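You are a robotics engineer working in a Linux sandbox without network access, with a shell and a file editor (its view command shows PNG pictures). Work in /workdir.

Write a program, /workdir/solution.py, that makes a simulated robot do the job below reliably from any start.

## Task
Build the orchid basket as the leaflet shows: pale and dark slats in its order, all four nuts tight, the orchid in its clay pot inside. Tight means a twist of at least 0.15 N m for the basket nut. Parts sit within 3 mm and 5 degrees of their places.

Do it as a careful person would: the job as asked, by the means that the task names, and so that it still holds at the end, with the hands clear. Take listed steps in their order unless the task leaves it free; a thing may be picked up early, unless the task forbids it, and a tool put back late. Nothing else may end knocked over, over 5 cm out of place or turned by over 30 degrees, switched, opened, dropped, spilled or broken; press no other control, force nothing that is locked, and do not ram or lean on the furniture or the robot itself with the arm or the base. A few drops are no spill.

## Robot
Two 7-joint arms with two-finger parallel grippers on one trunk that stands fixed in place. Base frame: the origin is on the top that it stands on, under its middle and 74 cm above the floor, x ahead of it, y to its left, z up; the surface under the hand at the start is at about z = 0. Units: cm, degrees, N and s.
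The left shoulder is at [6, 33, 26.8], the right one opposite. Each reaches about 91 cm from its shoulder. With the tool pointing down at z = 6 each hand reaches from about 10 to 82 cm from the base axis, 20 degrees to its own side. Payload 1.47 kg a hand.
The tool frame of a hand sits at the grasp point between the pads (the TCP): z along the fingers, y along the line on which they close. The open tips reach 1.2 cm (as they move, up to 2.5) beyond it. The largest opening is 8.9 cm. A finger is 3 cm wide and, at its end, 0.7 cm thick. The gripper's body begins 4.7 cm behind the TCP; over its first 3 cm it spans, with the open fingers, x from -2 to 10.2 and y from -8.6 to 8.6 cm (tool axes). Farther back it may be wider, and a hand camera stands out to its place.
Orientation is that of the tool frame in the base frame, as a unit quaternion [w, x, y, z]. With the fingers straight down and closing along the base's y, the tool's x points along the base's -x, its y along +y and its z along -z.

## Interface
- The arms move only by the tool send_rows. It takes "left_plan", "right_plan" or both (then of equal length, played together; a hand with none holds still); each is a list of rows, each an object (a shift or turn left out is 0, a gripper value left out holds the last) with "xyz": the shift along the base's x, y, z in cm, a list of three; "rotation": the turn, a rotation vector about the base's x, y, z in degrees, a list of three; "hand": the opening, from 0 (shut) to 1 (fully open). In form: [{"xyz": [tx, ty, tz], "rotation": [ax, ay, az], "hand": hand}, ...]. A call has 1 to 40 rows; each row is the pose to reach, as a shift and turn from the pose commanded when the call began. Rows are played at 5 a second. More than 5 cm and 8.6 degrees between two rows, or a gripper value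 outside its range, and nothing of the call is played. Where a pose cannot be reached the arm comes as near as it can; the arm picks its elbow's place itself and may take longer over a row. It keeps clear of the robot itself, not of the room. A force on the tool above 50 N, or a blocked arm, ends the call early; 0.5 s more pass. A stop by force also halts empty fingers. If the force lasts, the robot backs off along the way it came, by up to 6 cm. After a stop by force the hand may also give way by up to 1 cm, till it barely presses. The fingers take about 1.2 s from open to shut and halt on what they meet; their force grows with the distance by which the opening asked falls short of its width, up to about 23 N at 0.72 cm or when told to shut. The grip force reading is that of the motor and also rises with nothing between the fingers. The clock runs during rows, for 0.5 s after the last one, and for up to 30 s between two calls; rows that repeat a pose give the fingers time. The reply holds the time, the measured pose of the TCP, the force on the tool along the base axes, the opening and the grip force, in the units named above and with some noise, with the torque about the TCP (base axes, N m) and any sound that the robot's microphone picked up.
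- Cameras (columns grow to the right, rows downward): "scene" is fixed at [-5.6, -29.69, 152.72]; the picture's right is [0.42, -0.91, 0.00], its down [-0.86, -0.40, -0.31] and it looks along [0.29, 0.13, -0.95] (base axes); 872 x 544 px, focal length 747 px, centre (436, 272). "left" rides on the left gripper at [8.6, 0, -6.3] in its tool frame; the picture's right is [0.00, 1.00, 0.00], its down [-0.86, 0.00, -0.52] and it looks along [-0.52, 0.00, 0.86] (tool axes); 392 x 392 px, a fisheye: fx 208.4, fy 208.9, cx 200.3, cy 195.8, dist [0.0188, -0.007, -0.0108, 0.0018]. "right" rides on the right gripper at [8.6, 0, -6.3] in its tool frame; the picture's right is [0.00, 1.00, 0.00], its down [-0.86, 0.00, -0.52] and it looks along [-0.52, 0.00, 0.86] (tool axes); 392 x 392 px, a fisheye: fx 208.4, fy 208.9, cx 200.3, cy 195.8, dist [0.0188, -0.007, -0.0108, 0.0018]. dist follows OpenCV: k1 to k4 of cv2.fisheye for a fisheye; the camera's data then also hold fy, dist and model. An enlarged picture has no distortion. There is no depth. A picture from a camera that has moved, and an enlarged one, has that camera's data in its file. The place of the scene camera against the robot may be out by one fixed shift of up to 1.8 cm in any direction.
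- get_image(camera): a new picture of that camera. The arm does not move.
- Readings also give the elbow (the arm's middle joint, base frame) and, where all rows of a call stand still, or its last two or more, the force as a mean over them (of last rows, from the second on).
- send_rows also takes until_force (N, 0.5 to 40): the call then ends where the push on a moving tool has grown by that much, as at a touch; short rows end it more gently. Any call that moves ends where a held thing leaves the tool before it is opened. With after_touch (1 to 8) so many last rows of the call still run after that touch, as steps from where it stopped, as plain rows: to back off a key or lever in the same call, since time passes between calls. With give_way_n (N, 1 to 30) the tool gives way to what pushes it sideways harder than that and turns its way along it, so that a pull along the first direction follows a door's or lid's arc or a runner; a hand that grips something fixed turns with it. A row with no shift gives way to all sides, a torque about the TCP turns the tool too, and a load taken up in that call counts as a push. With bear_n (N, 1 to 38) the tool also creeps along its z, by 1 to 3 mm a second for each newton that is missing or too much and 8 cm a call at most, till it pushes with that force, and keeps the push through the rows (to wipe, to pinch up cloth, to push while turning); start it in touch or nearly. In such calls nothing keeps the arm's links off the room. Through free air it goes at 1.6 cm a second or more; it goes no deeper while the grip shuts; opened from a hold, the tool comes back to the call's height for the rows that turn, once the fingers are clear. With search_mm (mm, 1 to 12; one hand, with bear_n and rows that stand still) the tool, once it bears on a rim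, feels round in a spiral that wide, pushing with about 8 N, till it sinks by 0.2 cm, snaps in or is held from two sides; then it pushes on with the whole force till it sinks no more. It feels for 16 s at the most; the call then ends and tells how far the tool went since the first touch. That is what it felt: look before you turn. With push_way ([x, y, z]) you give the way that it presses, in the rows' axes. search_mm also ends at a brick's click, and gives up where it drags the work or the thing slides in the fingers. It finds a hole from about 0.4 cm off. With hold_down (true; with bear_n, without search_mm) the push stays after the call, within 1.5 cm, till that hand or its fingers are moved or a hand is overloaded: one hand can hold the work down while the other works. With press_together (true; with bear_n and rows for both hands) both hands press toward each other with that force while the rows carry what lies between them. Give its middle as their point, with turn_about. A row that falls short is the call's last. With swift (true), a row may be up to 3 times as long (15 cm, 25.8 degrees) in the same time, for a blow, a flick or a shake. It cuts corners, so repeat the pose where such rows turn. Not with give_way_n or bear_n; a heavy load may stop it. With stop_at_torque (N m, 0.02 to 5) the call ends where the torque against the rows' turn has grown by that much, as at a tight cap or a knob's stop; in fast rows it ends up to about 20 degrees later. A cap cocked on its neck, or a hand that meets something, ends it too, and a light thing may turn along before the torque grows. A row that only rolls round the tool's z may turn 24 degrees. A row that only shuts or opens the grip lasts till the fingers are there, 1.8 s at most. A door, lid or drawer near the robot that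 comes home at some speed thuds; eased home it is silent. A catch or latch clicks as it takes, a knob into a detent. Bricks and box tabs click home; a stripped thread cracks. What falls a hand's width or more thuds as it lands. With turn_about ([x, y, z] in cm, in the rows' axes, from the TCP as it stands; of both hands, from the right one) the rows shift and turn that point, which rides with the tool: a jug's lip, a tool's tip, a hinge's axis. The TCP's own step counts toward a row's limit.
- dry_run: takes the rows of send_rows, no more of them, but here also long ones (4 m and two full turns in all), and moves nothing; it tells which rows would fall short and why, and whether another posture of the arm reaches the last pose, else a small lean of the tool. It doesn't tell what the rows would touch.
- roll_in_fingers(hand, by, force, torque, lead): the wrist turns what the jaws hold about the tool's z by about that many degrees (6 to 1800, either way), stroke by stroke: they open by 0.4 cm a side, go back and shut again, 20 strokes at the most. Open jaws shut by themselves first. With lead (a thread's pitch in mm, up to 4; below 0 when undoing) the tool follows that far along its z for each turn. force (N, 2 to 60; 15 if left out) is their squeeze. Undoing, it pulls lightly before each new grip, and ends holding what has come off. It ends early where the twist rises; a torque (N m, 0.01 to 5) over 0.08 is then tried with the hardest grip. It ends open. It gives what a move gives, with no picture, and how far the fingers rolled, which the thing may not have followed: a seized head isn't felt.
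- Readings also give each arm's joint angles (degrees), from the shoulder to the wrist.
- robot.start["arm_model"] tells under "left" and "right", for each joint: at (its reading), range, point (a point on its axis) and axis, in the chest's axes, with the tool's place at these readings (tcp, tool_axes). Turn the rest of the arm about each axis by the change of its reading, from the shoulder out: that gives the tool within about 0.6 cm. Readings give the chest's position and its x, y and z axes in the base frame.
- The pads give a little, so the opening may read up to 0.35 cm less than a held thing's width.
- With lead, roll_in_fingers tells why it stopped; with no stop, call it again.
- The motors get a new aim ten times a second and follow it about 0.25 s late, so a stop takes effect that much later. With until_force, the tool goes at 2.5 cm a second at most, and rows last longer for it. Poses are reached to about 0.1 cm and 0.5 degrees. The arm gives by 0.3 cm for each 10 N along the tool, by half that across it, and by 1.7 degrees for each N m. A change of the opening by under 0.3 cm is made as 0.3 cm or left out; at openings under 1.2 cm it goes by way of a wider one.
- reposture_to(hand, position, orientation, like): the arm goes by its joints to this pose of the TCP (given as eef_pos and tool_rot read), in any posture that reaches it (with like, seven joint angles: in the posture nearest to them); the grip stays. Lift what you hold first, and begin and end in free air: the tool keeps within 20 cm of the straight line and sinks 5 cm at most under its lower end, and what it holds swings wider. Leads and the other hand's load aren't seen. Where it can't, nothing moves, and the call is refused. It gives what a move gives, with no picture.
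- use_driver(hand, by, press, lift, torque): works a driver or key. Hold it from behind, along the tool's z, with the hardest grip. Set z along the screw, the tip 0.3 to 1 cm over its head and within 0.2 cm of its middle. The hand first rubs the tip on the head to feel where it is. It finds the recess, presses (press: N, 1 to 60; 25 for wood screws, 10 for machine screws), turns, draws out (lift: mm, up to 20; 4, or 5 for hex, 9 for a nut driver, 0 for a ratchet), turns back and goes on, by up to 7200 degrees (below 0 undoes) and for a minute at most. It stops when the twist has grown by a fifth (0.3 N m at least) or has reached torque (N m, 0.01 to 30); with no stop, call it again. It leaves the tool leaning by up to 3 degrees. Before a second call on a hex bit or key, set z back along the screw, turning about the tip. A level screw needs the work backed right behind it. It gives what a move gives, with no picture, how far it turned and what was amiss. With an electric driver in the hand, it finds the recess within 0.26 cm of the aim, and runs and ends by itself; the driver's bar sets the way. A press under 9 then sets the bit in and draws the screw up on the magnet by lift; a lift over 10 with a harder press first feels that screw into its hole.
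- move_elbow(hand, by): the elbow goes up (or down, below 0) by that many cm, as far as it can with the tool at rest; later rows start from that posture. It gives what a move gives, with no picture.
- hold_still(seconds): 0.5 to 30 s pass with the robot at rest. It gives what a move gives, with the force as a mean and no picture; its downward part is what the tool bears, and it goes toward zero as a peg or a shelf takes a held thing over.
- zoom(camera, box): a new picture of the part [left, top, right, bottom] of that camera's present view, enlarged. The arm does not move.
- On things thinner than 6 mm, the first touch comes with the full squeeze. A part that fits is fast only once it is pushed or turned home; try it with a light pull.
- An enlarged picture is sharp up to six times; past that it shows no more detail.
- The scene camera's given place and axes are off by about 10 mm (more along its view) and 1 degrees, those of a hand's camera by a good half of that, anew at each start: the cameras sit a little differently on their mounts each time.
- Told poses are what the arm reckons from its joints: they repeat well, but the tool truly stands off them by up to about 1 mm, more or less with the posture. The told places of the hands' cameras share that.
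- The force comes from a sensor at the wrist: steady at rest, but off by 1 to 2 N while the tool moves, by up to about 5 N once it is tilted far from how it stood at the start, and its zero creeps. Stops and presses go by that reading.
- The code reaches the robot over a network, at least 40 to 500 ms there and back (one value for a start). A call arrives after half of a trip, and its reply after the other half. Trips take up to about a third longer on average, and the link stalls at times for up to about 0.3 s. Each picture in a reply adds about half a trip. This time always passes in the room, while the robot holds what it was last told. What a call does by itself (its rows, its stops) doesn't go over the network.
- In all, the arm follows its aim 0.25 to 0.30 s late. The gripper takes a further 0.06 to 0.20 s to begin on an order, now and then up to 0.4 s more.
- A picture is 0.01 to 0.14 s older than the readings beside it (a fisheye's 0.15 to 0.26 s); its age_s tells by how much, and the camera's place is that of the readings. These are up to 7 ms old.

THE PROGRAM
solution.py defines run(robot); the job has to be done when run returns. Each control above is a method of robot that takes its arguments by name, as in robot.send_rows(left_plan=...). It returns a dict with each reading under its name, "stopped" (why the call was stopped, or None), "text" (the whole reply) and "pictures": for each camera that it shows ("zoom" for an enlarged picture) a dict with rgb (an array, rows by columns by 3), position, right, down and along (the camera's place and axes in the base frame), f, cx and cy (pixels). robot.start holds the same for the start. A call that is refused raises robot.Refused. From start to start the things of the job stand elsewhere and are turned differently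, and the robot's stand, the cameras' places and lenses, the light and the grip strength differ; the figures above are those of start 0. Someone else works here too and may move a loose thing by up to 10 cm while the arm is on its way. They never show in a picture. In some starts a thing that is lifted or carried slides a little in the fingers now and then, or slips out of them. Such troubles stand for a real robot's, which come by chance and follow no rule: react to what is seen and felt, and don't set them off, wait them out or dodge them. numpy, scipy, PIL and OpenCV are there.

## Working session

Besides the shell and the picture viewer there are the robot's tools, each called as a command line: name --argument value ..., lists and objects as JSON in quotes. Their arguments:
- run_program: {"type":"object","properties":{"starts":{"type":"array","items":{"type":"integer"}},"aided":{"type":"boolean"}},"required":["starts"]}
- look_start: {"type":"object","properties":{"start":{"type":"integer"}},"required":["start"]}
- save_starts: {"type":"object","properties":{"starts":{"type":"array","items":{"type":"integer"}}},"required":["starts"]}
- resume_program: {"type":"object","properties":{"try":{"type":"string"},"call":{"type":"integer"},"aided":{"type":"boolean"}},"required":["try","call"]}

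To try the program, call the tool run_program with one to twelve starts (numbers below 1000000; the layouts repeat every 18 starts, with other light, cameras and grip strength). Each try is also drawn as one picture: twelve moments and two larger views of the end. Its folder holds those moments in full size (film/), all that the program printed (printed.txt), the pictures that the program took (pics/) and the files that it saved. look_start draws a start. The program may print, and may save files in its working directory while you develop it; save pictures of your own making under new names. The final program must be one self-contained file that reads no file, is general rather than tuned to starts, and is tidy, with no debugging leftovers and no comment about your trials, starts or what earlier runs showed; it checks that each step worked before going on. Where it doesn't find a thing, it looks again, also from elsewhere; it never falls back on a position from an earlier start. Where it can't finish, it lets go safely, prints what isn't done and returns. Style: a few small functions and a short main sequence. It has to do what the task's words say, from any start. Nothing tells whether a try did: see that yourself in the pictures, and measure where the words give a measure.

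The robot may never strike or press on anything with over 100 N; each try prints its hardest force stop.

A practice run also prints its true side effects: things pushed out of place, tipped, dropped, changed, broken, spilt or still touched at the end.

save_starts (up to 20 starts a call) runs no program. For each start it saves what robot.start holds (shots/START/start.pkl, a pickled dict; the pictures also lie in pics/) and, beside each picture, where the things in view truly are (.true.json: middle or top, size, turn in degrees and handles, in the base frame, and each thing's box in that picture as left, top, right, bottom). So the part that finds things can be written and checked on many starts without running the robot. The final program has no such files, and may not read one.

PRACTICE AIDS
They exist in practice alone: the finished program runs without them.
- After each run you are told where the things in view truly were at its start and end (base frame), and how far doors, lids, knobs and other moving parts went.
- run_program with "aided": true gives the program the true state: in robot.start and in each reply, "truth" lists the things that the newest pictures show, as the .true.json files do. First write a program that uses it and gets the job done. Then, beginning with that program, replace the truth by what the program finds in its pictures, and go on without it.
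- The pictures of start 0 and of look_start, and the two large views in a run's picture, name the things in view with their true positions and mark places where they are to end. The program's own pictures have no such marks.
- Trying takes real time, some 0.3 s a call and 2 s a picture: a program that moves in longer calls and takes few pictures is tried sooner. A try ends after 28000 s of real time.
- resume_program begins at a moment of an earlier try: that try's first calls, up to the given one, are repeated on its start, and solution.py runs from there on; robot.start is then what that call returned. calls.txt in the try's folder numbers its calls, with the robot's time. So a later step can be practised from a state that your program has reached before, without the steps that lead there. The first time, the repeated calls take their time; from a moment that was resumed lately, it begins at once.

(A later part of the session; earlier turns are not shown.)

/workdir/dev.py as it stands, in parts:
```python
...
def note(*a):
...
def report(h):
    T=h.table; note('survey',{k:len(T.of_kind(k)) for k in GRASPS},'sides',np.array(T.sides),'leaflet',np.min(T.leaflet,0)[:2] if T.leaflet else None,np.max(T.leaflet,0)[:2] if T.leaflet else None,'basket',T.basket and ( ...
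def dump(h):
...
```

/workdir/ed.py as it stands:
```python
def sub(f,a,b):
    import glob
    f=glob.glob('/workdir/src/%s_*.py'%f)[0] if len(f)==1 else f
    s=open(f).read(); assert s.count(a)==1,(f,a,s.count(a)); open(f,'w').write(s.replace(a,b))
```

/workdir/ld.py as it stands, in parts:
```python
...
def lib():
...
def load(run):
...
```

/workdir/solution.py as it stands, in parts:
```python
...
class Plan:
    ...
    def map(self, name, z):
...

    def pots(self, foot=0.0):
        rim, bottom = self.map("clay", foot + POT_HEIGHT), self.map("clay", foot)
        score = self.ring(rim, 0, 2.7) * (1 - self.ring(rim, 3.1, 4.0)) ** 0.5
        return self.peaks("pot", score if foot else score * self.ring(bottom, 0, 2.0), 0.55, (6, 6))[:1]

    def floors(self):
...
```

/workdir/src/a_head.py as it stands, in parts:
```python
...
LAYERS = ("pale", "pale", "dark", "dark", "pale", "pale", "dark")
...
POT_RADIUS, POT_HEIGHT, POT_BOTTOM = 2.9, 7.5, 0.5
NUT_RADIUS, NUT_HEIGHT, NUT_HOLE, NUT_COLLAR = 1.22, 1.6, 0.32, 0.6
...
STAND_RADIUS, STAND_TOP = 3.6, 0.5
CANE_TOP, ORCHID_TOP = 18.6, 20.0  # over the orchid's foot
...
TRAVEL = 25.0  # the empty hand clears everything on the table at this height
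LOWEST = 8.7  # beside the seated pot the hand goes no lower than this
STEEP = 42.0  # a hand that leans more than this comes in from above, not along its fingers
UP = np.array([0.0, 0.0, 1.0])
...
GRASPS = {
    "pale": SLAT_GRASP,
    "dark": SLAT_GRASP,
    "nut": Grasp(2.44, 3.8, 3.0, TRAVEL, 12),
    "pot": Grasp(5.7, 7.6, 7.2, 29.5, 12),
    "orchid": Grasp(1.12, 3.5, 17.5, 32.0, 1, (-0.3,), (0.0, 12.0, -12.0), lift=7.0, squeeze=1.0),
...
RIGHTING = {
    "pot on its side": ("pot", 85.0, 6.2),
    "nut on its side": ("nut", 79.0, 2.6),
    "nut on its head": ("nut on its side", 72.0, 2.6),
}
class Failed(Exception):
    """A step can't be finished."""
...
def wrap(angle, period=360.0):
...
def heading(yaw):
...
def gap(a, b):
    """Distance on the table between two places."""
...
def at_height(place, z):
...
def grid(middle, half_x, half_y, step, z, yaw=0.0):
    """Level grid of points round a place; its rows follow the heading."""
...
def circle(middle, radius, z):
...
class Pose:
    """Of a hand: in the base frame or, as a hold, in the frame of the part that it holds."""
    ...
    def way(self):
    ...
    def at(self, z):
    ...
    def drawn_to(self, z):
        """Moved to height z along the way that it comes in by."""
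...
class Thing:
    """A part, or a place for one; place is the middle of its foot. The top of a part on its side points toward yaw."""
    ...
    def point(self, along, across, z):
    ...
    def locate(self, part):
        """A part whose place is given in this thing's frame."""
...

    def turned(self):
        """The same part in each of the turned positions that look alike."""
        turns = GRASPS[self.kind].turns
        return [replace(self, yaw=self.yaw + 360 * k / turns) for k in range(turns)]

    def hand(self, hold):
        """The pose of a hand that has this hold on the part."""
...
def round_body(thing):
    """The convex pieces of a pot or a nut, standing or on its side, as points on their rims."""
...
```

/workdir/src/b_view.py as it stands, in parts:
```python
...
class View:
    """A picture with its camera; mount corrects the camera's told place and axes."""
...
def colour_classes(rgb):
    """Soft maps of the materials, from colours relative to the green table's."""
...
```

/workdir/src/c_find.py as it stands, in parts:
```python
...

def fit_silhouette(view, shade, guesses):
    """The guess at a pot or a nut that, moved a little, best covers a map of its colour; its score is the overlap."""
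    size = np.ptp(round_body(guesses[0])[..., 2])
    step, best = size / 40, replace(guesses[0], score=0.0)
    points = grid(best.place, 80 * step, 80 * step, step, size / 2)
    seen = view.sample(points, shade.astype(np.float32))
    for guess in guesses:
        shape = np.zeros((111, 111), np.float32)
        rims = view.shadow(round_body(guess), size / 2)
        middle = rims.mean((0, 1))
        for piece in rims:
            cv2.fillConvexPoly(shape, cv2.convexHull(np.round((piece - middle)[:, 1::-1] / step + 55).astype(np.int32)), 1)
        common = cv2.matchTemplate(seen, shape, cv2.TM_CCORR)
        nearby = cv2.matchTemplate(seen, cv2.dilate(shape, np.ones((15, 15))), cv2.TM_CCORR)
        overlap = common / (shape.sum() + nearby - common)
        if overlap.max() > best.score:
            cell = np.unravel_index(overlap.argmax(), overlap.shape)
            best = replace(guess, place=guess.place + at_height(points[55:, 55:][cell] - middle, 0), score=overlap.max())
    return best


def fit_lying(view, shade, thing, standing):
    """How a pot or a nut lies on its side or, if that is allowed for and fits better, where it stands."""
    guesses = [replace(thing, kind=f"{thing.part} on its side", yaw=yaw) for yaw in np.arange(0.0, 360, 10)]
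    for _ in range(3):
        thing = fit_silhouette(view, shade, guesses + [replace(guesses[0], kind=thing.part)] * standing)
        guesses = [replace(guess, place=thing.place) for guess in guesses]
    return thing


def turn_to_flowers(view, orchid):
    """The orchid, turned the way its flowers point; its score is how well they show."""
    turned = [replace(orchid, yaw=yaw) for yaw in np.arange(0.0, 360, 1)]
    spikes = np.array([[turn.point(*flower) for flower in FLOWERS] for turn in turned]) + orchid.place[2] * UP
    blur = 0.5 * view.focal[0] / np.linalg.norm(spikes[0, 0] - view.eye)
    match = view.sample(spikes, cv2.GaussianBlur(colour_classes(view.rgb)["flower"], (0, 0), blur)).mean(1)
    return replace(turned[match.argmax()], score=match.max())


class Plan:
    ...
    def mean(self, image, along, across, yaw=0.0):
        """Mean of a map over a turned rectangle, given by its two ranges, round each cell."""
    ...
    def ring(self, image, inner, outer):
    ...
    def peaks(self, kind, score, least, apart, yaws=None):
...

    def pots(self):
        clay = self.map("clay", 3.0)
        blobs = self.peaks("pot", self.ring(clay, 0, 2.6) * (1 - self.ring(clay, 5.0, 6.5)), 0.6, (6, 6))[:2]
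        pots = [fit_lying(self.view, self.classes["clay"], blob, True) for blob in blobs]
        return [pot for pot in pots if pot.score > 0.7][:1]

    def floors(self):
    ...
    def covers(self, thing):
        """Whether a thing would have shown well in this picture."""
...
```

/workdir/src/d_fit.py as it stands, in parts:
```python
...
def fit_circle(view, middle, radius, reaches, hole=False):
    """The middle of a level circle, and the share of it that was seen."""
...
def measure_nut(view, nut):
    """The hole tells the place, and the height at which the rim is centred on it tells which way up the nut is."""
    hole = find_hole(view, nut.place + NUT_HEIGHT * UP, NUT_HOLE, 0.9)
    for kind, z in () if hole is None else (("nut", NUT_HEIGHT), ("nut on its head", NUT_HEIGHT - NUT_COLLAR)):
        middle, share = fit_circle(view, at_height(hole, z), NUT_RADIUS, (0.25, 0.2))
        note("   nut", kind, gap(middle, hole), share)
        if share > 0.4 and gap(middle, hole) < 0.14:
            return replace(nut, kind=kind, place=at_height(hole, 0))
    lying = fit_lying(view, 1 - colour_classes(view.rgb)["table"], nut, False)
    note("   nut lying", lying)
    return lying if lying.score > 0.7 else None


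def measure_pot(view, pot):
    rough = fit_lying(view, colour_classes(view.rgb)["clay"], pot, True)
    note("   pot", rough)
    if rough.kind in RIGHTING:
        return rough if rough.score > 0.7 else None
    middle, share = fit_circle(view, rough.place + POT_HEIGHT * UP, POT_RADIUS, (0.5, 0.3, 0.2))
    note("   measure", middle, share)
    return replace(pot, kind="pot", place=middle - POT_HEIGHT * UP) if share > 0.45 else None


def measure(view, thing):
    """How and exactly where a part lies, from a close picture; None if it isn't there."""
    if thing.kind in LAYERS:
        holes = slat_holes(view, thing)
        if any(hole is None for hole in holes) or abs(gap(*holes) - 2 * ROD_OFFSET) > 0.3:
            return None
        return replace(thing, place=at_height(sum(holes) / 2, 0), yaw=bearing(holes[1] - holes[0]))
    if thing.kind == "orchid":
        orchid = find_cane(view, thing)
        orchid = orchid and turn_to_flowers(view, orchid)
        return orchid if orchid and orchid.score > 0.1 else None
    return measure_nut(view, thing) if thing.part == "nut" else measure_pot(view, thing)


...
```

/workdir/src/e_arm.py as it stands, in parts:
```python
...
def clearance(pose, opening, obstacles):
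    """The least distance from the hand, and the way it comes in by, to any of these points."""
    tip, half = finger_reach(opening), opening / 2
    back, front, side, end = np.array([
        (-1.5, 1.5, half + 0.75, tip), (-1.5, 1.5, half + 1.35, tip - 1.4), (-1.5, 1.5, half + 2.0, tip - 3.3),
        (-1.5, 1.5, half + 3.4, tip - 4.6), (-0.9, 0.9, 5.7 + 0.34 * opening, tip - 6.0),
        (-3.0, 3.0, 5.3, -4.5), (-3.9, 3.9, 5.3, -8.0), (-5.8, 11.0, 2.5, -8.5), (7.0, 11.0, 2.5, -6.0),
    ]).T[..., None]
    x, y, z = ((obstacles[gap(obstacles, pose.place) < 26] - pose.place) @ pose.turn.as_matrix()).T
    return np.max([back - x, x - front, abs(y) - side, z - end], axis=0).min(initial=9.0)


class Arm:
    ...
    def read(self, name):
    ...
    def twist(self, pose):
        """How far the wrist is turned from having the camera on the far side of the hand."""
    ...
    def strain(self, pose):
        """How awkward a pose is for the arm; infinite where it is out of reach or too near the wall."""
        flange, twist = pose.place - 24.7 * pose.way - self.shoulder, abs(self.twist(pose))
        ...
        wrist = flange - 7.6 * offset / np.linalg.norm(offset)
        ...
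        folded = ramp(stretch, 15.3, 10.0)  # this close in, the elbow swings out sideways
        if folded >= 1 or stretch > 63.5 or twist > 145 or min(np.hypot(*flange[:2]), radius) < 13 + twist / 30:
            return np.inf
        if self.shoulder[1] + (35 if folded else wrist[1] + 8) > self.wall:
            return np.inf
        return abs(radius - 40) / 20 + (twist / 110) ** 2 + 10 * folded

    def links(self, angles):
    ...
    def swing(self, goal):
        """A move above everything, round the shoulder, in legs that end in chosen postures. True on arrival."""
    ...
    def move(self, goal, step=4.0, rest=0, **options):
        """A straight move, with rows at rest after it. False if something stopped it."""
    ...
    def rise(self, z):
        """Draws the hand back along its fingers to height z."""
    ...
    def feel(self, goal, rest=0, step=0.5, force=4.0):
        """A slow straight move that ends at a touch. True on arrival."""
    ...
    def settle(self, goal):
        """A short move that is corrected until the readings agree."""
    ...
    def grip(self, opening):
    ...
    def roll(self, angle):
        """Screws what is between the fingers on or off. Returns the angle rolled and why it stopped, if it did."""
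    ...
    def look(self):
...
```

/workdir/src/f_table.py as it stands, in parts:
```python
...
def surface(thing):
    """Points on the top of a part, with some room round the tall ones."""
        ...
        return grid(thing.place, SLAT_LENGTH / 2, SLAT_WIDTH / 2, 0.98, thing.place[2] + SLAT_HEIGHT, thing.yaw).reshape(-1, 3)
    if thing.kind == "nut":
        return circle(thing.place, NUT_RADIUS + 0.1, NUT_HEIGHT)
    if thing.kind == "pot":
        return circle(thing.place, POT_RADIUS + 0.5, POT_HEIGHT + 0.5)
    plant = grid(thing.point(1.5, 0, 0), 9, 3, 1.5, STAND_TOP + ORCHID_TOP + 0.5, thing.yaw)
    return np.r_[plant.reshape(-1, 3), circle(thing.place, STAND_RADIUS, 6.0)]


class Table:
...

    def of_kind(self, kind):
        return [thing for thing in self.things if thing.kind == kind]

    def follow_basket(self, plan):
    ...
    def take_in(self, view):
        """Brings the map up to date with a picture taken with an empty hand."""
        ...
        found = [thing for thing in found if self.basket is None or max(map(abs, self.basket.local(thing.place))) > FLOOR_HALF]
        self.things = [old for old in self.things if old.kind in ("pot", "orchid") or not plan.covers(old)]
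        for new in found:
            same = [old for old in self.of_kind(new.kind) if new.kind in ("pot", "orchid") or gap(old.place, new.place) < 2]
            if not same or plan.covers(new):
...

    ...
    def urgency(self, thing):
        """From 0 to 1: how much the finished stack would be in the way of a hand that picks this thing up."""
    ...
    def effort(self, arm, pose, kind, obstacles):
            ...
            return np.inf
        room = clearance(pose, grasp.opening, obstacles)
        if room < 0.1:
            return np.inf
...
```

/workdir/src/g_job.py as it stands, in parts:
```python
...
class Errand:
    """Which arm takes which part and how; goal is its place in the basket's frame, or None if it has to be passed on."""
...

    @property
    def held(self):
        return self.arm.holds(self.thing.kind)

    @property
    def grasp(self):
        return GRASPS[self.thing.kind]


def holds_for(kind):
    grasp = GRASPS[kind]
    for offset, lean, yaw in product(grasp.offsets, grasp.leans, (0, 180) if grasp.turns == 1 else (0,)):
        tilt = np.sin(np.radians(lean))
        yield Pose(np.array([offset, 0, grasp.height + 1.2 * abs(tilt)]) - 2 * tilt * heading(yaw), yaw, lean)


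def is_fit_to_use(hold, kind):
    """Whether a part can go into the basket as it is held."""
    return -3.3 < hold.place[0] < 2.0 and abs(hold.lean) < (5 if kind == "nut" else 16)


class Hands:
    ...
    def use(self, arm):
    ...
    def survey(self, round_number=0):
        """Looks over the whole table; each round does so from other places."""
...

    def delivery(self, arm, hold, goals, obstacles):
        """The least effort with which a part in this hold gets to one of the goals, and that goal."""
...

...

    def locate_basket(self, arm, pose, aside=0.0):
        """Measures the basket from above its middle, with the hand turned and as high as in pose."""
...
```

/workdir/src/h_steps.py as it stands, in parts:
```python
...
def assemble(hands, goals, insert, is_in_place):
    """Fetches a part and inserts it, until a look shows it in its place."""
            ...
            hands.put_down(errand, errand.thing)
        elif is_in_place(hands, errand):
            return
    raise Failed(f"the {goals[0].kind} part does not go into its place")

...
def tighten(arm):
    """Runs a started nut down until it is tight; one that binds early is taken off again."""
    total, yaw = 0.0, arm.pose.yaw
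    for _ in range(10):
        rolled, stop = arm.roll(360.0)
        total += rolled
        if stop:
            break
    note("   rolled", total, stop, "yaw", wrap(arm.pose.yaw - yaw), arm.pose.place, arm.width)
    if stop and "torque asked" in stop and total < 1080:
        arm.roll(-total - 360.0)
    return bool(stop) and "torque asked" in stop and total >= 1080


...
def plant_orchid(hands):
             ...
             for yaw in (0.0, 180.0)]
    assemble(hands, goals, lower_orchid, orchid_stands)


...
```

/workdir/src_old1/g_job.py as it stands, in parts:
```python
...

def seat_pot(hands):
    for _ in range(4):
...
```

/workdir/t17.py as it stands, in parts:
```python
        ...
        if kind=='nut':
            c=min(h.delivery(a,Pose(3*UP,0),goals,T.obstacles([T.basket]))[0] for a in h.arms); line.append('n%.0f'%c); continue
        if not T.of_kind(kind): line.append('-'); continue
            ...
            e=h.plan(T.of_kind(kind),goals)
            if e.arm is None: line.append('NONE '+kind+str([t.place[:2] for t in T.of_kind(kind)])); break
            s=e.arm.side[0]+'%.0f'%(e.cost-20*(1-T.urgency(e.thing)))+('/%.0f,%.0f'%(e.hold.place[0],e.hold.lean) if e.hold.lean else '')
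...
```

```bash
cd /workdir && cat > t24.py <<'E'
from ld import *
g=lib(); globals().update(g); g['note']=lambda *a:None
for run in sorted(glob.glob('runs/021*')):
    L=load(run[5:]); S=eval(open(run+'/state.txt').read()); N=open(run+'/notes.txt').read().split('\n')
    print(run, 'basket',np.round(S['basket'][1][:2],2),round(S['basket'][2],1))
    for n in N:
        if 'orchid is at' in n or 'pick orchid' in n or 'orchid seated' in n: print('   ',n[:150])
    last=None
    for l in L:
        T=[t for t in (l['truth'] or []) if t['name']=='orchid']
        F=[t for t in (l['truth'] or []) if 'floor' in t['name']]
        if T:
            s=(np.round(T[0]['centre'],1).tolist(),round(wrap(T[0]['yaw']+180),1))
            if s!=last: print('      true',l['n'],l['tag'],s,F and round(F[0]['yaw'],1))
            last=s
E
python3 t24.py; python3 -c "
import pickle;s=pickle.load(open('/workdir/shots/0/start.pkl','rb'));print(s['arm_model']['right']['range'])"
```

```text
runs/021_start26 basket [ 18.54 -12.07] 87.7
     276 #114    pick orchid right [45.49 17.62 18.25] yaw 97.00 tw 44.94 hold -0.72 12.00 cost 34.68 w 1.12 True
     292 #123    orchid seated [-0.03 -0.06  0.21] [ 0.2 -0.1  0.8] [0.   0.04 0.  ] [ 51.1 -60.8   1.1 167.7   8.7  63.7 -39.4]
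     295 #126    orchid is at (array([ 0.05,  0.  , -0.  ]), np.float64(4.300935012437776))
      true 5 survey/main ([45.1, 19.9, 10.5], 99.0) -92.0
      true 118 locate_basket/lower_orchid ([7.2, -13.9, 24.0], 93.0) -92.0
      true 126 orchid_stands/assemble ([18.5, -10.5, 12.2], 94.0) -92.0
runs/021_start36 basket [ 37.09 -12.87] 90.0
     266 #105    pick orchid left [54.42 18.41 18.  ] yaw -63.00 tw -46.23 hold -0.30 0.00 cost 21.66 w 1.15 True
     279 #112    orchid seated [ 0.05 -0.03 -0.01] [0.1 0.2 3.3] [-0.02  0.02  0.01] [ 56.5  16.9   0.7 100.6  -0.3  62.4 -32.5]
     282 #115    orchid is at (array([ 0.1 , -0.05, -0.  ]), np.float64(-0.023710115256221798))
      true 5 survey/main ([53.6, 20.1, 10.5], 118.0) -90.0
      true 107 locate_basket/lower_orchid ([25.1, -6.7, 24.4], 91.0) -90.0
      true 115 orchid_stands/assemble ([36.0, -11.4, 12.2], 91.0) -90.0
runs/021_start37 basket [ 26.9  -17.02] 13.0
      true 6 survey/main ([49.2, 17.7, 10.5], 88.0) 14.0
runs/021_start40 basket [ 19.85 -15.13] 120.0
     262 #113    pick orchid right [44.23 15.01 18.  ] yaw 68.00 tw 16.54 hold -0.30 0.00 cost 22.49 w 1.10 True
     278 #122    orchid seated [ 0.06  0.05 -0.04] [0.4 0.3 0.4] [-0.02  0.05  0.01] [ 52.5 -55.2   0.2 163.7   0.1  71.4 -66.4]
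     281 #125    orchid is at (array([ 0.1 ,  0.05, -0.  ]), np.float64(0.3044314679731883))
      true 5 survey/main ([44.9, 16.7, 10.5], 71.0) 119.0
      true 117 locate_basket/lower_orchid ([10.5, -23.4, 24.5], 122.0) 119.0
      true 125 orchid_stands/assemble ([18.3, -14.4, 12.2], 122.0) 119.0
runs/021_start42 basket [ 36.  -13.4] 90.0
     278 #110    pick orchid left [49.1  17.19 18.  ] yaw -90.00 tw -69.87 hold -0.30 0.00 cost 21.64 w 1.17 True
     298 #120    orchid seated [ 0.03 -0.05 -0.02] [-0.3 -0.7  2.7] [ 0.07 -0.02  0.01] [ 56.5  16.9   0.8 100.6  -0.3  62.4 -32.2]
     301 #123    orchid is at (array([ 0.05, -0.1 , -0.  ]), np.float64(1.0740957226308865))
      true 5 survey/main ([49.0, 19.2, 10.5], 91.0) -90.0
      true 112 locate_basket/lower_orchid ([24.9, -6.5, 24.5], 91.0) -90.0
      true 123 orchid_stands/assemble ([35.9, -11.5, 12.2], 92.0) -90.0
runs/021_start43 basket [32.56 23.71] 105.0
     253 #115    pick orchid left [45.07 51.64 18.  ] yaw -91.00 tw -116.49 hold -0.30 0.00 cost 22.27 w 0.97 True
     337 #153    pick orchid left [45.23 51.62 18.  ] yaw 88.00 tw 62.62 hold -0.30 0.00 cost 23.55 w 1.11 True
     350 #161    orchid seated [ 0.05 -0.04  1.86] [-0.1 -0.4 -0.7] [ 0.05 -0.01 -0.02] [ 17.8 -39.4   3.1 152.8   2.2  66.6 125. ]
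     352 #164    orchid is at (array([-0.15,  0.  , -0.  ]), np.float64(3.36989503742916))
      true 6 survey/main ([45.0, 53.5, 10.5], 90.0) 106.0
      true 118 survey/fetch ([45.2, 53.4, 10.5], 90.0) 106.0
      true 156 locate_basket/lower_orchid ([21.3, 17.7, 22.5], 111.0) 106.0
      true 164 orchid_stands/assemble ([30.9, 24.6, 12.2], 112.0) 106.0
runs/021_start46 basket [ 34.71 -19.67] 175.0
     265 #108    pick orchid left [53.32 18.21 18.  ] yaw -97.00 tw -79.65 hold -0.30 0.00 cost 22.27 w 1.16 True
     281 #116    orchid seated [ 0.02 -0.03  0.  ] [-0.1 -0.3  0.8] [ 0.05 -0.04  0.  ] [59.  25.2  2.  88.5 -0.4 66.3 52.2]
     284 #119    orchid is at (array([ 0.,  0., -0.]), np.float64(0.08309614170386226))
      true 5 survey/main ([53.5, 20.0, 10.5], 83.0) 171.0
      true 110 locate_basket/lower_orchid ([30.1, -6.8, 24.5], 171.0) 171.0
      true 111 locate_basket/lower_orchid ([30.2, -6.8, 24.5], 171.0) 171.0
      true 119 orchid_stands/assemble ([33.1, -18.5, 12.2], 172.0) 171.0
runs/021_start48 basket [ 29.38 -10.5 ] 90.0
     241 #106    pick orchid left [49.22 26.24 18.  ] yaw -77.00 tw -68.09 hold -0.30 0.00 cost 21.19 w 1.13 True
     257 #114    orchid seated [ 0.03 -0.01  0.04] [-0.6 -0.1  1. ] [ 0.05 -0.12 -0.01] [ 64.8   5.8  -1.7 115.3   0.5  58.8 -27.9]
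     259 #117    orchid is at (array([ 0.  , -0.05, -0.  ]), np.float64(-0.19158803987897954))
      true 5 survey/main ([48.8, 28.0, 10.5], 105.0) -90.0
      true 109 locate_basket/lower_orchid ([17.2, -4.3, 24.4], 91.0) -90.0
      true 117 orchid_stands/assemble ([28.1, -9.2, 12.2], 91.0) -90.0
runs/021_start49 basket [ 25.64 -11.74] 180.0
     275 #111    pick orchid left [56.03 20.87 18.  ] yaw -66.00 tw -52.37 hold -0.30 0.00 cost 21.65 w 1.17 True
     293 #121    orchid seated [ 0.04 -0.06  0.03] [0.  0.  3.6] [ 0.05 -0.01  0.  ] [ 59.5   4.4   5.9 117.   -0.5  58.6  62. ]
     298 #124    orchid is at (array([ 0.05,  0.1 , -0.  ]), np.float64(-0.5419149721648466))
      true 5 survey/main ([55.2, 22.5, 10.5], 114.0) 176.0
      true 114 locate_basket/lower_orchid ([20.1, 0.5, 24.4], 177.0) 176.0
      true 124 orchid_stands/assemble ([24.4, -10.7, 12.2], 177.0) 176.0
runs/021_start50 basket [ 37.11 -12.92] 90.0
     244 #106    pick orchid left [48.38 20.38 18.  ] yaw -91.00 tw -74.43 hold -0.30 0.00 cost 21.61 w 1.17 True
     258 #114    orchid seated [-0.01 -0.05 -0.05] [-0.1  0.3  2.4] [-0.05  0.01  0.01] [ 56.1  17.    1.3 100.6  -0.4  62.5 -32.5]
     261 #117    orchid is at (array([ 0.  , -0.05, -0.  ]), np.float64(0.42752249293002365))
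      true 4 survey/main ([48.3, 22.2, 10.5], 91.0) -90.0
      true 108 locate_basket/lower_orchid ([25.0, -6.5, 24.5], 91.0) -90.0
      true 117 orchid_stands/assemble ([35.8, -11.5, 12.2], 92.0) -90.0
runs/021_start52 basket [ 33.9  -11.43] 0.7
      true 5 survey/main ([49.6, 16.8, 10.5], 99.0) 1.0
runs/021_start53 basket [33.21 22.65] 165.0
     251 #113    pick orchid left [46.33 51.59 18.  ] yaw -99.00 tw -123.76 hold -0.30 0.00 cost 22.17 w 1.12 True
     265 #121    orchid seated [ 0.03 -0.05  0.07] [0.1 0.  0.6] [0.03 0.01 0.02] [ 20.2 -37.1   1.2 154.5   0.8  62.6   6.5]
     268 #124    orchid is at (array([ 0.05, -0.05, -0.  ]), np.float64(0.4386399670260914))
      true 6 survey/main ([46.6, 53.5, 10.5], 82.0) 165.0
      true 116 locate_basket/lower_orchid ([28.3, 35.0, 24.4], 167.0) 165.0
      true 124 orchid_stands/assemble ([30.3, 23.1, 12.2], 167.0) 165.0
[[-175.0, 175.0], [-116.0, 118.0], [-175.0, 175.0], [-3.0, 181.0], [-175.0, 175.0], [-95.0, 178.0], [-175.0, 175.0]]
```

```bash
cd /workdir && cat > t25.py <<'E'
from ld import *
g=lib(); globals().update(g); g['note']=lambda *a:None
R=[]
for run in sorted(glob.glob('runs/021*')):
    L=load(run[5:])
    for l in L:
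        T=[t for t in (l['truth'] or []) if t['name']=='orchid']
        if not T or 'dist' not in l: continue
        t=T[0]; c=np.array(t['centre'])
        if (l['tag'].startswith('pick') and gap(l['pos'],c)<6 and l['pos'][2]>22) or l['tag'].startswith('orchid_stands'):
            o=Thing('orchid',at_height(c-1.5*heading(t['yaw']+180),c[2]-10),t['yaw']+180)
            row=[]
            for a in(.2,.3,.4,.55):
                g['FLOWERS'][:,1]=a; m=measure(View(l,l['mount']),o); row.append(wrap(m.yaw-o.yaw) if m else np.nan)
            print(run[-7:],l['n'],l['tag'][:8],np.array(row)); R.append(row)
print(np.nanmean(R,0),np.nanstd(R,0))
E
python3 t25.py
```

```text
start26 107 pick/fet [-1. -2. -3. -4.]
start26 126 orchid_s [-1. -2. -2. -4.]
start36 100 pick/fet [ 0.  0. -2. -3.]
start36 115 orchid_s [ 0.  0. -1. -3.]
start40 105 pick/fet [-2. -3. -4. -5.]
start40 125 orchid_s [-1. -2. -3. -4.]
start42 105 pick/fet [ 1.  0. -1. -3.]
start42 123 orchid_s [ 0. -1. -2. -4.]
start43 110 pick/fet [ 1.  0. -1. -3.]
start43 145 pick/fet [-1. -1. -2. -4.]
start43 164 orchid_s [-1. -2. -3. -4.]
start46 102 pick/fet [ 1.  0. -1. -2.]
start46 119 orchid_s [ 1.  0. -1. -2.]
start48 101 pick/fet [ 0. -1. -2. -3.]
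start48 117 orchid_s [ 0. -1. -2. -3.]
start49 105 pick/fet [ 1.  0. -1. -2.]
start49 124 orchid_s [ 1.  0. -1. -3.]
start50 101 pick/fet [-1. -2. -2. -4.]
start50 117 orchid_s [-1. -2. -3. -4.]
start53 108 pick/fet [ 0. -1. -2. -3.]
start53 124 orchid_s [ 0. -1. -1. -3.]
[-0.14 -1.   -1.9  -3.33] [0.89 0.93 0.87 0.78]
```

```bash
cd /workdir && grep -A200 "layer nut" runs/020_start26/notes.txt | cut -c1-190 | head -70; python3 - <<'E'
import pickle
C=pickle.load(open('/workdir/runs/020_start26/calls.pkl','rb'))
for c in C:
    if c['name']=='roll_in_fingers': print(c['n'],c['r']['t'],c['r']['fingers rolled'],c['r']['stopped'],[ (k,v) for k,v in c['r'].items() if not k.startswith(('left','right','chest','t','stopped','fingers'))])
E
```

```text
1369 #675 layer nut (-6.0, -6.0)
1404 #693    pick nut right [32.53 -8.83  3.  ] yaw 0.00 tw -42.35 hold 0.00 0.00 cost 10.81 w 2.50 True
1406 #696    basket [ 18.53 -12.13] 0.51 [ 18.47 -12.12] 87.22 0.66
1413 #700    aim [0.33 0.12 3.36] 0.90 [0.2  0.14 3.2 ] -0.00 1.08 0.96 rod [ 0.09 -0.  ] 0.95
1417 #702    nut foot 11.19 [ 0.7 -0.5  0.3]
1423 #703 STOP 703 send_rows stopped in row 10 (right hand): it sank and bears again, or is held from two sides; the commanded pose is now the measured one [30.99, 32.96, 33.96] [24.16, -18.
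1423 #703    searched 10.43 [ 1.5 -0.1  0.8]
1608 #710 STOP 710 roll_in_fingers the twist at the wrist rose to the torque asked for [30.99, 32.96, 33.96] [24.15, -18.28, 12.93]
1608 #710    rolled 2180.00 the twist at the wrist rose to the torque asked for yaw -43.17 [ 24.15 -18.28  12.93] 3.78
1612 #715    basket [ 18.55 -12.12] 0.53 [ 18.52 -12.11] 86.71 0.74
1612 #715    nut seen 0.70
1612 #715 layer nut (-6.0, 6.0)
1637 #725    pick nut right [ 43.5  -11.52   3.  ] yaw 30.00 tw 0.18 hold 0.00 0.00 cost 14.56 w 2.50 True
1641 #729    basket [ 18.62 -12.11] 0.58 [ 18.54 -12.15] 86.62 0.68
1647 #733    aim [0.32 0.08 3.35] 0.90 [0.22 0.1  3.19] -0.00 1.27 0.93 rod [0.09 0.11] 0.85
1653 #736    nut foot 11.14 [ 0.7 -0.8 -0.1]
1660 #737 STOP 737 send_rows stopped in row 10 (right hand): it sank and bears again, or is held from two sides; the commanded pose is now the measured one [31.0, 32.95, 33.96] [12.22, -17.7
1660 #737    searched 10.36 [0.9 0.1 0.3]
1861 #744 STOP 744 roll_in_fingers the twist at the wrist rose to the torque asked for [30.99, 32.96, 33.96] [11.51, -17.53, 13.29]
1861 #744    rolled 2245.00 the twist at the wrist rose to the torque asked for yaw 81.45 [ 11.51 -17.53  13.29] 3.78
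1865 #748    basket [ 18.23 -12.24] 0.56 [ 18.08 -12.27] 85.35 0.54
1865 #748    nut seen 0.45
1865 #748 layer nut (6.0, -6.0)
1895 #761    pick nut right [44.34 -4.84  3.  ] yaw 30.00 tw -6.32 hold 0.00 0.00 cost 13.97 w 2.50 True
1899 #765    basket [ 18.08 -12.27] 0.56 [ 18.06 -12.28] 85.30 0.57
1907 #769    aim [0.09 0.07 3.18] 0.97 [0.15 0.1  3.17] -0.00 1.64 0.89 rod [0.11 0.04] 0.80
1914 #773    nut foot 11.14 [ 0.4 -0.5  0.2]
1919 #774 STOP 774 send_rows stopped in row 10 (right hand): it sank and bears again, or is held from two sides; the commanded pose is now the measured one [30.99, 32.96, 33.96] [24.57, -6.7
1919 #774    searched 10.35 [ 1.3 -0.1  0.4]
2104 #781 STOP 781 roll_in_fingers the twist at the wrist rose to the torque asked for [30.99, 32.96, 33.96] [24.58, -6.52, 12.72]
2104 #781    rolled 2180.00 the twist at the wrist rose to the torque asked for yaw -42.66 [24.58 -6.52 12.72] 3.78
2110 #786    basket [ 18.17 -12.24] 0.57 [ 18.13 -12.18] 85.32 0.71
2110 #786    nut seen 1.00
2110 #786 layer nut (6.0, 6.0)
2134 #796    pick nut right [ 48.82 -26.69   3.  ] yaw 60.00 tw 51.61 hold 0.00 0.00 cost 14.28 w 2.50 True
2138 #800    basket [ 18.23 -12.28] 0.57 [ 18.17 -12.18] 85.36 0.66
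2146 #804    aim [0.18 0.05 3.2 ] 0.93 [0.17 0.09 3.13] -0.00 0.39 0.96 rod [0.06 0.13] 0.85
2150 #806    nut foot 11.21 [ 1.2 -1.6  0.2]
2154 #807 STOP 807 send_rows stopped in row 10 (right hand): it sank and bears again, or is held from two sides; the commanded pose is now the measured one [30.99, 32.96, 33.96] [12.58, -5.5
2154 #807    searched 10.38 [ 1.6 -0.3  0.6]
2334 #814 STOP 814 roll_in_fingers the twist at the wrist rose to the torque asked for [30.99, 32.96, 33.96] [12.47, -5.61, 12.74]
2334 #814    rolled 2170.00 the twist at the wrist rose to the torque asked for yaw -34.97 [12.47 -5.61 12.74] 3.71
2339 #819    basket [ 18.22 -12.06] 0.58 [ 18.11 -12.17] 86.19 0.64
2339 #819    nut seen 0.90
2356 #828    cane 0.30 [45.34 18.48 19.1 ]
2367 #834    pick orchid left [45.36 18.18 18.  ] yaw 95.00 tw 115.62 hold -0.30 0.00 cost 19.86 w 1.12 True
2372 #838    basket [ 17.81 -11.97] 0.44 [ 17.86 -11.86] 85.52 0.57
2381 #842    orchid seated [ 0.01 -0.06  3.46]
2385 #846    basket [ 18.06 -11.86] 0.53 [ 17.87 -11.86] 85.61 0.65
2396 #851    orchid seated [-0.03  0.02  3.42]
2400 #855    basket [ 17.87 -11.86] 0.60 [ 17.85 -11.89] 85.55 0.64
2410 #859    orchid seated [-0.01  0.02  3.64]
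2414 #863    basket [ 17.85 -11.89] 0.60 [ 17.89 -11.9 ] 85.59 0.78
2425 #868    orchid seated [-0.03 -0.01  3.33]
2426 #869    put down [45.34 18.48  0.5 ] 95.00
2502 #901    not there
2509 #903    not there
2515 #905    not there
2521 #907    not there
2528 #909    not there
2532 #911    not there
2538 #913    not there
2544 #915    not there
2550 #917    not there
2558 #919    not there
2568 #921    not there
2568 #921 Not done: no orchid part could be picked up
2568 #921    put down [45.34 18.48  0.5 ] 95.00Traceback (most recent call last):
  File "<stdin>", line 2, in <module>
FileNotFoundError: [Errno 2] No such file or directory: '/workdir/runs/020_start26/calls.pkl'
```

```bash
cd /workdir && cp -r src src_old4 && cat > e1.py <<'E'
from ed import sub
sub('c','''def fit_lying(view, shade, thing, standing):
    """How a pot or a nut lies on its side or, if that is allowed for and fits better, where it stands."""''','''def fit_lying(view, shade, thing):
    """How a pot or a nut lies, if it is taken to be on its side."""''')
sub('c','''guesses + [replace(guesses[0], kind=thing.part)] * standing)''','guesses)')
sub('c','''def turn_to_flowers''','''def pot_as_it_lies(view, near):
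    clay, standing = colour_classes(view.rgb)["clay"], replace(near, kind="pot")
    lying = fit_lying(view, clay, near)
    return lying if lying.score > max(0.77, fit_silhouette(view, clay, [standing]).score + 0.1) else standing


def turn_to_flowers''')
sub('c','''    def pots(self):
        clay = self.map("clay", 3.0)
        blobs = self.peaks("pot", self.ring(clay, 0, 2.6) * (1 - self.ring(clay, 5.0, 6.5)), 0.6, (6, 6))[:2]
        pots = [fit_lying(self.view, self.classes["clay"], blob, True) for blob in blobs]
        return [pot for pot in pots if pot.score > 0.7][:1]
''','''    def pots(self, foot=0.0):
        rim, belly = self.map("clay", foot + POT_HEIGHT), self.map("clay", foot + 3)
        score = self.ring(rim, 0, 2.7) * self.ring(1 - rim, 3.1, 4.0).clip(0) ** 0.5 * self.ring(belly, 0, 2.0)
        return [pot_as_it_lies(self.view, pot) for pot in self.peaks("pot", score, 0.5, (6, 6))[:1]]
''')
sub('d','["table"], nut, False)','["table"], nut)')
sub('d','''    rough = fit_lying(view, colour_classes(view.rgb)["clay"], pot, True)
    note("   pot", rough)
    if rough.kind in RIGHTING:
        return rough if rough.score > 0.7 else None
    middle, share = fit_circle(view, rough.place + POT_HEIGHT * UP, POT_RADIUS, (0.5, 0.3, 0.2))
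    note("   measure", middle, share)
    return replace(pot, kind="pot", place=middle - POT_HEIGHT * UP) if share > 0.45 else None
''','''    pot = pot_as_it_lies(view, pot)
    if pot.kind in RIGHTING:
        return pot
    middle, share = fit_circle(view, pot.place + POT_HEIGHT * UP, POT_RADIUS, (0.8, 0.5, 0.3, 0.2))
    note("   measure", middle, share)
    return replace(pot, place=middle - POT_HEIGHT * UP) if share > 0.45 else None
''')
sub('e','''gap(obstacles, pose.place) < 26]''','''gap(obstacles, pose.place) < 26 + abs(pose.lean) / 7]''')
sub('e','''        if folded >= 1 or stretch > 63.5 or twist > 145 or min(np.hypot(*flange[:2]), radius) < 13 + twist / 30:
            return np.inf
        if self.shoulder[1] + (35 if folded else wrist[1] + 8) > self.wall:
            return np.inf
        return abs(radius - 40) / 20 + (twist / 110) ** 2 + 10 * folded
''','''        if folded >= 1 or stretch > 63.5 or twist > 170 or min(np.hypot(*flange[:2]), radius) < 13 + twist / 30:
            return np.inf
        if self.shoulder[1] + (35 if folded else max(wrist[1], flange[1] - 2) + 8) > self.wall or self.shoulder[2] + wrist[2] < 11:
            return np.inf
        return abs(radius - 40) / 20 + (twist / 110) ** 2 + 10 * folded + max(twist - 145, 0) * 2
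''')
sub('f','''    if thing.kind == "nut":
        return circle(thing.place, NUT_RADIUS + 0.1, NUT_HEIGHT)
    if thing.kind == "pot":
        return circle(thing.place, POT_RADIUS + 0.5, POT_HEIGHT + 0.5)
    plant = grid(thing.point(1.5, 0, 0), 9, 3, 1.5, STAND_TOP + ORCHID_TOP + 0.5, thing.yaw)
    return np.r_[plant.reshape(-1, 3), circle(thing.place, STAND_RADIUS, 6.0)]
''','''    if thing.kind == "orchid":
        spike = grid(thing.point(4.2, 0, 0), 5, 2, 1.0, STAND_TOP + ORCHID_TOP + 0.5, thing.yaw).reshape(-1, 3)
        leaves = grid(thing.place, 7, 2, 1.0, STAND_TOP + 17, thing.yaw).reshape(-1, 3)
        return np.r_[spike, leaves, circle(thing.place, STAND_RADIUS, 6.0)]
    return thing.place + (round_body(thing).reshape(-1, 3) - thing.place) * 1.1
''')
sub('f','''    def of_kind(self, kind):
        return [thing for thing in self.things if thing.kind == kind]
''','''    def parts(self, part):
        return [thing for thing in self.things if thing.part == part]

    def forget(self, thing):
        self.things = [old for old in self.things if old.part != thing.part or gap(old.place, thing.place) > 2]
''')
sub('f','''        self.things = [old for old in self.things if old.kind in ("pot", "orchid") or not plan.covers(old)]
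        for new in found:
            same = [old for old in self.of_kind(new.kind) if new.kind in ("pot", "orchid") or gap(old.place, new.place) < 2]''','''        self.things = [old for old in self.things if old.part in ("pot", "orchid") or not plan.covers(old)]
        for new in found:
            same = [old for old in self.parts(new.part) if new.part in ("pot", "orchid") or gap(old.place, new.place) < 2]''')
sub('f','''        room = clearance(pose, grasp.opening, obstacles)
''','''        heights = np.arange(pose.place[2], grasp.travel, 3.0 if abs(pose.lean) > STEEP else 99)
        room = min(clearance(pose.at(z), grasp.opening, obstacles) for z in heights)
''')
sub('g','''def holds_for(kind):
    grasp = GRASPS[kind]
    for offset, lean, yaw in product(grasp.offsets, grasp.leans, (0, 180) if grasp.turns == 1 else (0,)):
        tilt = np.sin(np.radians(lean))
        yield Pose(np.array([offset, 0, grasp.height + 1.2 * abs(tilt)]) - 2 * tilt * heading(yaw), yaw, lean)


def is_fit_to_use(hold, kind):
    """Whether a part can go into the basket as it is held."""
    return -3.3 < hold.place[0] < 2.0 and abs(hold.lean) < (5 if kind == "nut" else 16)
''','''def righted(hold, kind):
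    """The hold and the kind with which a part is set down: a toppled one is tipped up on the way."""
    if kind not in RIGHTING:
        return hold, kind
    kind, turn, height = RIGHTING[kind]
    lean = hold.lean + turn * heading(hold.yaw)[0]
    return Pose(height * UP - 2 * np.sin(np.radians(lean)) * heading(hold.yaw), hold.yaw, lean), kind


def holds_for(kind):
    grasp = GRASPS[kind]
    for offset, lean, yaw in product(grasp.offsets, grasp.leans, (0, 180) if grasp.turns == 1 else (0,)):
        tilt = np.sin(np.radians(lean))
        hold = Pose(np.array([offset, 0, grasp.height + 1.2 * abs(tilt)]) - 2 * tilt * heading(yaw), yaw, lean)
        if -46 < righted(hold, kind)[0].lean < 81:
            yield hold


def is_fit_to_use(hold, kind):
    """Whether a part can go into the basket as it is held."""
    return kind not in RIGHTING and -3.3 < hold.place[0] < 2.0 and abs(hold.lean) < (5 if kind == "nut" else 16)
''')
s=open('src/g_job.py').read()
a=s.index('    def delivery('); b=s.index('    def locate_basket(')
s=s[:a]+'''    def delivery(self, arm, hold, kind, goals, obstacles):
        """The least effort with which a part in this hold gets to one of the goals, and that goal."""
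        if not is_fit_to_use(hold, kind):
            return np.inf, None
        efforts = [self.table.effort(arm, self.table.basket.locate(goal).hand(hold), kind, obstacles) + goal.score for goal in goals]
        return min(efforts) + 0.4 * abs(hold.lean), goals[np.argmin(efforts)]

    def plan(self, things, goals):
        """The easiest way to take one of these things, or None; parts that lie in the basket's way go first."""
        best, around = Errand(np.inf), self.table.obstacles([self.table.basket, *things])
        nearby = {thing: self.table.obstacles([thing]) for thing in things}
        delay = {thing: 20 * (1 - self.table.urgency(thing)) for thing in things}
        ways = [(*self.delivery(arm, hold, kind, goals, around), arm, hold, kind)
                for kind in sorted({thing.kind for thing in goals + things}) for arm, hold in product(self.arms, holds_for(kind))]
        relay = min(way[0] for way in ways) + (np.inf if goals[0].kind == "orchid" else 10)
        for (effort, goal, arm, hold, kind), thing in product(ways, things):
            cost = min(effort, relay) + 0.35 * abs(hold.place[0]) + 0.15 * abs(hold.lean) + delay[thing]
            for turned in thing.turned() if thing.kind == kind and cost < best.cost else []:
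                total = cost + self.table.effort(arm, turned.hand(hold), kind, nearby[thing])
                if total < best.cost:
                    best = Errand(total, arm, turned, hold, goal if effort < relay else None)
        return best if best.arm else None

    def examine(self, errand):
        """Hovers over a part and measures it."""
        arm, pose = self.use(errand.arm), errand.pose
        arm.grip(errand.grasp.opening)
        if arm.swing(pose.drawn_to(TRAVEL)) and arm.feel(pose.drawn_to(pose.place[2] + HOVER), rest=2):
            return measure(arm.look(), errand.thing)
        return None

    def approach(self, errand, goals):
        """Looks at a part from above and then from close by. Returns the errand for it as it really lies, or None."""
        arm, meant = self.use(errand.arm), errand.thing
        arm.swing(errand.pose.drawn_to(errand.grasp.travel))
        self.table.forget(meant)
        seen = [thing for thing in self.table.take_in(arm.look()) if thing.part == meant.part and gap(thing.place, meant.place) < 3.5]
        for _ in range(3):
            planned = self.plan(seen, goals)
            errand, thing = planned or errand, planned and self.examine(planned)
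            if thing is None:
                note("   not measured" if planned else "   no plan" if seen else "   not there", meant)
                break
            if thing.kind == errand.thing.kind and abs(wrap(thing.yaw - errand.thing.yaw)) < 25:
                return replace(errand, thing=thing)
            note("   lies otherwise", thing)
            self.table.forget(errand.thing)
            self.table.things.append(thing)
            seen = [thing]
        self.table.missed.append((errand.arm, errand.pose))
        return None

    def pick(self, errand):
        """Lifts the part over which the hand hovers. True if it is in the hand."""
        arm, pose, grasp = errand.arm, errand.pose, errand.grasp
        if arm.settle(pose.drawn_to(pose.place[2] + HOVER - 1)) and arm.feel(pose):
            arm.grip(grasp.squeeze)
            if errand.held:
                self.errand = errand
                self.table.forget(errand.thing)
                arm.move(arm.pose.at(arm.pose.place[2] + grasp.lift), 2.0)
            else:
                note("   not gripped", arm.width)
                arm.grip(grasp.opening)
        arm.rise(grasp.travel)
        note("   pick", errand.thing.kind, arm.side, pose.place, "yaw", wrap(pose.yaw), "tw", arm.twist(pose), "hold", errand.hold.place[0], errand.hold.lean, "cost", errand.cost, "w", arm.width, errand.goal is not None, "" if errand.held else "LOST")
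        if not errand.held:
            self.table.missed.append((arm, pose))
            self.table.take_in(arm.look())
        return errand.held

    def put_down(self, errand, spot):
        """Lowers the held part until it stands at the spot or, if the arm doesn't get there, right below the hand."""
        arm, pose = errand.arm, spot.hand(errand.hold)
        note("   put down", spot.kind, spot.place, spot.yaw, errand.hold.lean)
        if not arm.swing(pose.at(errand.grasp.travel)):
            pose = arm.pose.at(pose.place[2])
        for z, force in ((7.0, 4.0), (-0.3, 4.0), (-0.3, 7.0)):
            if errand.held and arm.pose.place[2] > pose.place[2] + z + 0.8:
                arm.feel(pose.at(pose.place[2] + z), force=force)
        note("   at", arm.pose.place - pose.place, errand.held)
        if errand.held:
            arm.grip(errand.grasp.opening)
            self.table.things.append(spot)
        arm.rise(errand.grasp.travel)

    def free_spot(self, errand, goals):
        """A clear spot on the table from which a held part can be taken on toward a goal."""
        arm, kind = errand.arm, errand.thing.kind
        obstacles = self.table.obstacles()
        nearest = cKDTree(obstacles[:, :2])
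        places = grid((38, np.mean(self.table.sides)), 18, 44, 2, 0).reshape(-1, 3)
        spots = [Thing(kind, place, yaw) for place in places for yaw in ((0, 45, 90, 135) if kind in LAYERS else (0,))]
        room = [min(nearest.query(surface(spot)[:, :2])[0].min(), 6) for spot in spots]
        for number in np.argsort([gap(spot.place, self.table.basket.place) / 30 - free for spot, free in zip(spots, room)]):
            if room[number] > 2:
                turns = spots[number].turned(2 if kind in LAYERS else 12)
                efforts = {spot: self.table.effort(arm, spot.hand(errand.hold), kind, obstacles) for spot in turns}
                spot = min(efforts, key=efforts.get)
                onward = efforts[spot] < 5 and self.plan([spot], goals)
                if onward and (onward.goal or abs(errand.hold.lean) > STEEP):
                    return spot
        raise Failed(f"there is no free spot to set the {errand.thing.part} part down")

    def fetch(self, goals):
        """Picks up a part for one of these places; where that is needed, it is first righted or passed on over the table."""
        part, surveys = goals[0].kind, 0
        for _ in range(16):
            errand = self.plan(self.table.parts(part), goals)
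            if errand is None:
                surveys += 1
                if surveys > 3:
                    break
                note("   survey", self.table.parts(part))
                self.survey(surveys)
            elif (errand := self.approach(errand, goals)) and self.pick(errand):
                if errand.goal:
                    return errand
                hold, kind = righted(errand.hold, errand.thing.kind)
                errand = replace(errand, hold=hold, thing=replace(errand.thing, kind=kind))
                self.put_down(errand, self.free_spot(errand, goals))
        raise Failed(f"no {part} part could be picked up")

'''+s[b:]
open('src/g_job.py','w').write(s)
sub('g','''    @property
    def grasp(self):
        return GRASPS[self.thing.kind]
''','''    @property
    def grasp(self):
        return GRASPS[self.thing.kind]

    @property
    def pose(self):
        return self.thing.hand(self.hold)
''')
sub('a','''    def turned(self):
        """The same part in each of the turned positions that look alike."""
        turns = GRASPS[self.kind].turns
''','''    def turned(self, turns=None):
        """The same part in so many turned positions, or in each of those that look alike."""
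        turns = turns or GRASPS[self.kind].turns
''')
sub('a','''LOWEST = 8.7''','''HOVER = 7.5  # a part is measured from this far above the grip on it
LOWEST = 8.7''')
sub('h','''        elif is_in_place(hands, errand):
            return
''','''        elif is_in_place(hands, errand):
            return errand
''')
sub('h','''    assemble(hands, goals, lower_orchid, orchid_stands)
''','''    errand = assemble(hands, goals, lower_orchid, orchid_stands)
    for _ in range(3):
        if turn_orchid(hands, errand):
            return
    raise Failed("the orchid does not stay turned along the top slats")
''')
sub('h','''def seat_pot(hands):''','''def turn_orchid(hands, errand):
    """True if the orchid in its pot is turned as it should be; otherwise turns it by its cane."""
    arm, goal = errand.arm, hands.table.basket.locate(errand.goal)
    orchid = measure(arm.look(), goal)
    if orchid is None or abs(wrap(orchid.yaw - goal.yaw)) < 2.5:
        return orchid is not None
    pose = orchid.hand(errand.hold)
    note("   turning the orchid", wrap(orchid.yaw - goal.yaw))
    if arm.settle(pose.drawn_to(pose.place[2] + HOVER)) and arm.feel(pose):
        arm.grip(errand.grasp.squeeze)
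        arm.move(replace(orchid, yaw=goal.yaw).hand(errand.hold), 0.2, rest=2)
        arm.grip(errand.grasp.opening)
    arm.rise(errand.grasp.travel)
    return False


def seat_pot(hands):''')
sub('h','''    total, yaw = 0.0, arm.pose.yaw
    for _ in range(10):
        rolled, stop = arm.roll(360.0)
        total += rolled
        if stop:
            break
    note("   rolled", total, stop, "yaw", wrap(arm.pose.yaw - yaw), arm.pose.place, arm.width)
    if stop and "torque asked" in stop and total < 1080:
        arm.roll(-total - 360.0)
    return bool(stop) and "torque asked" in stop and total >= 1080
''','''    total, stops = 0.0, 0
    for _ in range(12):
        rolled, stop = arm.roll(360.0)
        total += rolled
        stops = stops * (rolled < 90) + 1 if "torque asked" in (stop or "") else 0
        if stop:
            note("   rolled", rolled, total, stop, arm.pose.place, arm.width)
        if stops == 2:
            break
    if stops == 2 and total < 1080:
        arm.roll(-total - 360.0)
    return stops == 2 and total >= 1080
''')
sub('dev.py',"{k:len(T.of_kind(k)) for k in GRASPS}","{k:len(T.parts(k)) for k in ('pale','dark','nut','pot','orchid')}")
s=open('t17.py').read().replace('of_kind','parts').replace('e.arm is None','e is None').replace("Pose(3*UP,0),goals","Pose(3*UP,0),'nut',goals"); open('t17.py','w').write(s)
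E
python3 e1.py && grep -n of_kind src/*; (time python3 t17.py 0 1 2 3 4 5 6 7 8) 2>&1 & (python3 t17.py 9 10 11 12 13 14 15 16 17); wait
```

```text
9 r1 l3 r1 r1 r1 r1 r1 r1 r1 l1 l3 l4 l1 r3 - n0 n0 n1 n0 r2
0 r1 r1 r1 r1 r1 r2 r4 r1 r1 l1 l2 l2 l19/4,-35> r1 r10/2,-12 - n0 n0 n1 n0 l2
1 l9/0,-12 r2 l1 l1 r3 r2 r1 r1 r3 r1 r1 l1 l12 r2 - n1 n1 n0 n0 l3
10 r1 r0 r1 l1 l2 r2 r1 r1 r1 l3 l4 l2 l8 r1 - n0 n0 n0 n1 l2
2 r1 r1 l1 r1 r1 r2 r1 r1 r1 l2 l3 l1 l15/3,-12> r1 r1 - n0 n1 n0 n0 l1
11 r1 r3 r1 r1 r1 r3 r1 r1 r3 r1 l2 l2 l2 r1 - n0 n1 n0 n0 r2
3 r1 r1 r1 r1 r2 r1 r2 r1 r1 l2 l2 r3 l3 r8/0,-12 - n0 n1 n0 n0 l2
12 l8/0,-12 r2 r1 r2 l1 r1 r11/-2,12 r1 r5 r2 l1 l2 l8/0,-12 r11/2,-12 - n0 n0 n1 n0 l1
13 r1 l1 r1 r3 l2 r2 r1 r2 r3 l3 l2 l13> r1 l9/0,-12 r1 - n0 n1 n0 n1 l2
4 r10/0,-12 l1 r12/-3,12 r1 r6 r1 r11 GOAL[186.  -9.   0.   0.  53.  88.] r2 r4 l3 l18> r9 GOAL[184.  -9.   0.   0.  53.  88.] l9/2,-12 l15/3,-12> r2 r9/0,-12 - n1 n6 n0 n1 r2
14 l2 r1 r1 r1 r1 r3 r1 r1 r2 l1 l2 l2 l9/0,-12 r1 - n0 n0 n1 n0 l2
5 r1 l4 r1 r1 l1 r1 r1 r2 r3 r1 l2 l2 l2 r8 PICK[ 24. -26.][182.  -9.   0.   0.  33.  82.] - n0 n0 n1 n0 l2
15 r1 l2 r1 l2 l1 r4 r2 r2 r3 l1 l2 l3 r6 PICK[ 21. -45.][182.  -9.   0.   0.  10.  82.] r1 - n0 n0 n1 n0 l2
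6 l3 l3 r1 r1 r1 r1 r1 r1 r1 l1 l2 l2 l2 r5 - n0 n0 n1 n0 l2
16 l1 r6 r0 r1 l1 r1 r1 r1 r1 l2 r2 l3 l1 r9/2,-12 - n1 n0 n0 n0 l3
7 l1 l1 l2 l2 r1 l3 l3 l2 r2 l2 l3 r6 l10/2,-12 r5 - n0 n1 n1 n1 l2
17 l1 l9/2,-12 l1 l4 r2 l2 l2 l4 r1 l4 l2 l12/-2,12 r15/3,-12> l2 r10/1,12 - n0 n0 n1 n1 l2
8 r10/0,-12 r5 r1 r6 GOAL[181.  -9.   0.   0.  49.  82.] l1 r1 r1 r5 r2 r3 l2 l12> r2 l15/1,-22> l2 r2 - n0 n0 n3 n1 l14

real	0m14.533s
user	0m14.397s
sys	0m0.060s
```

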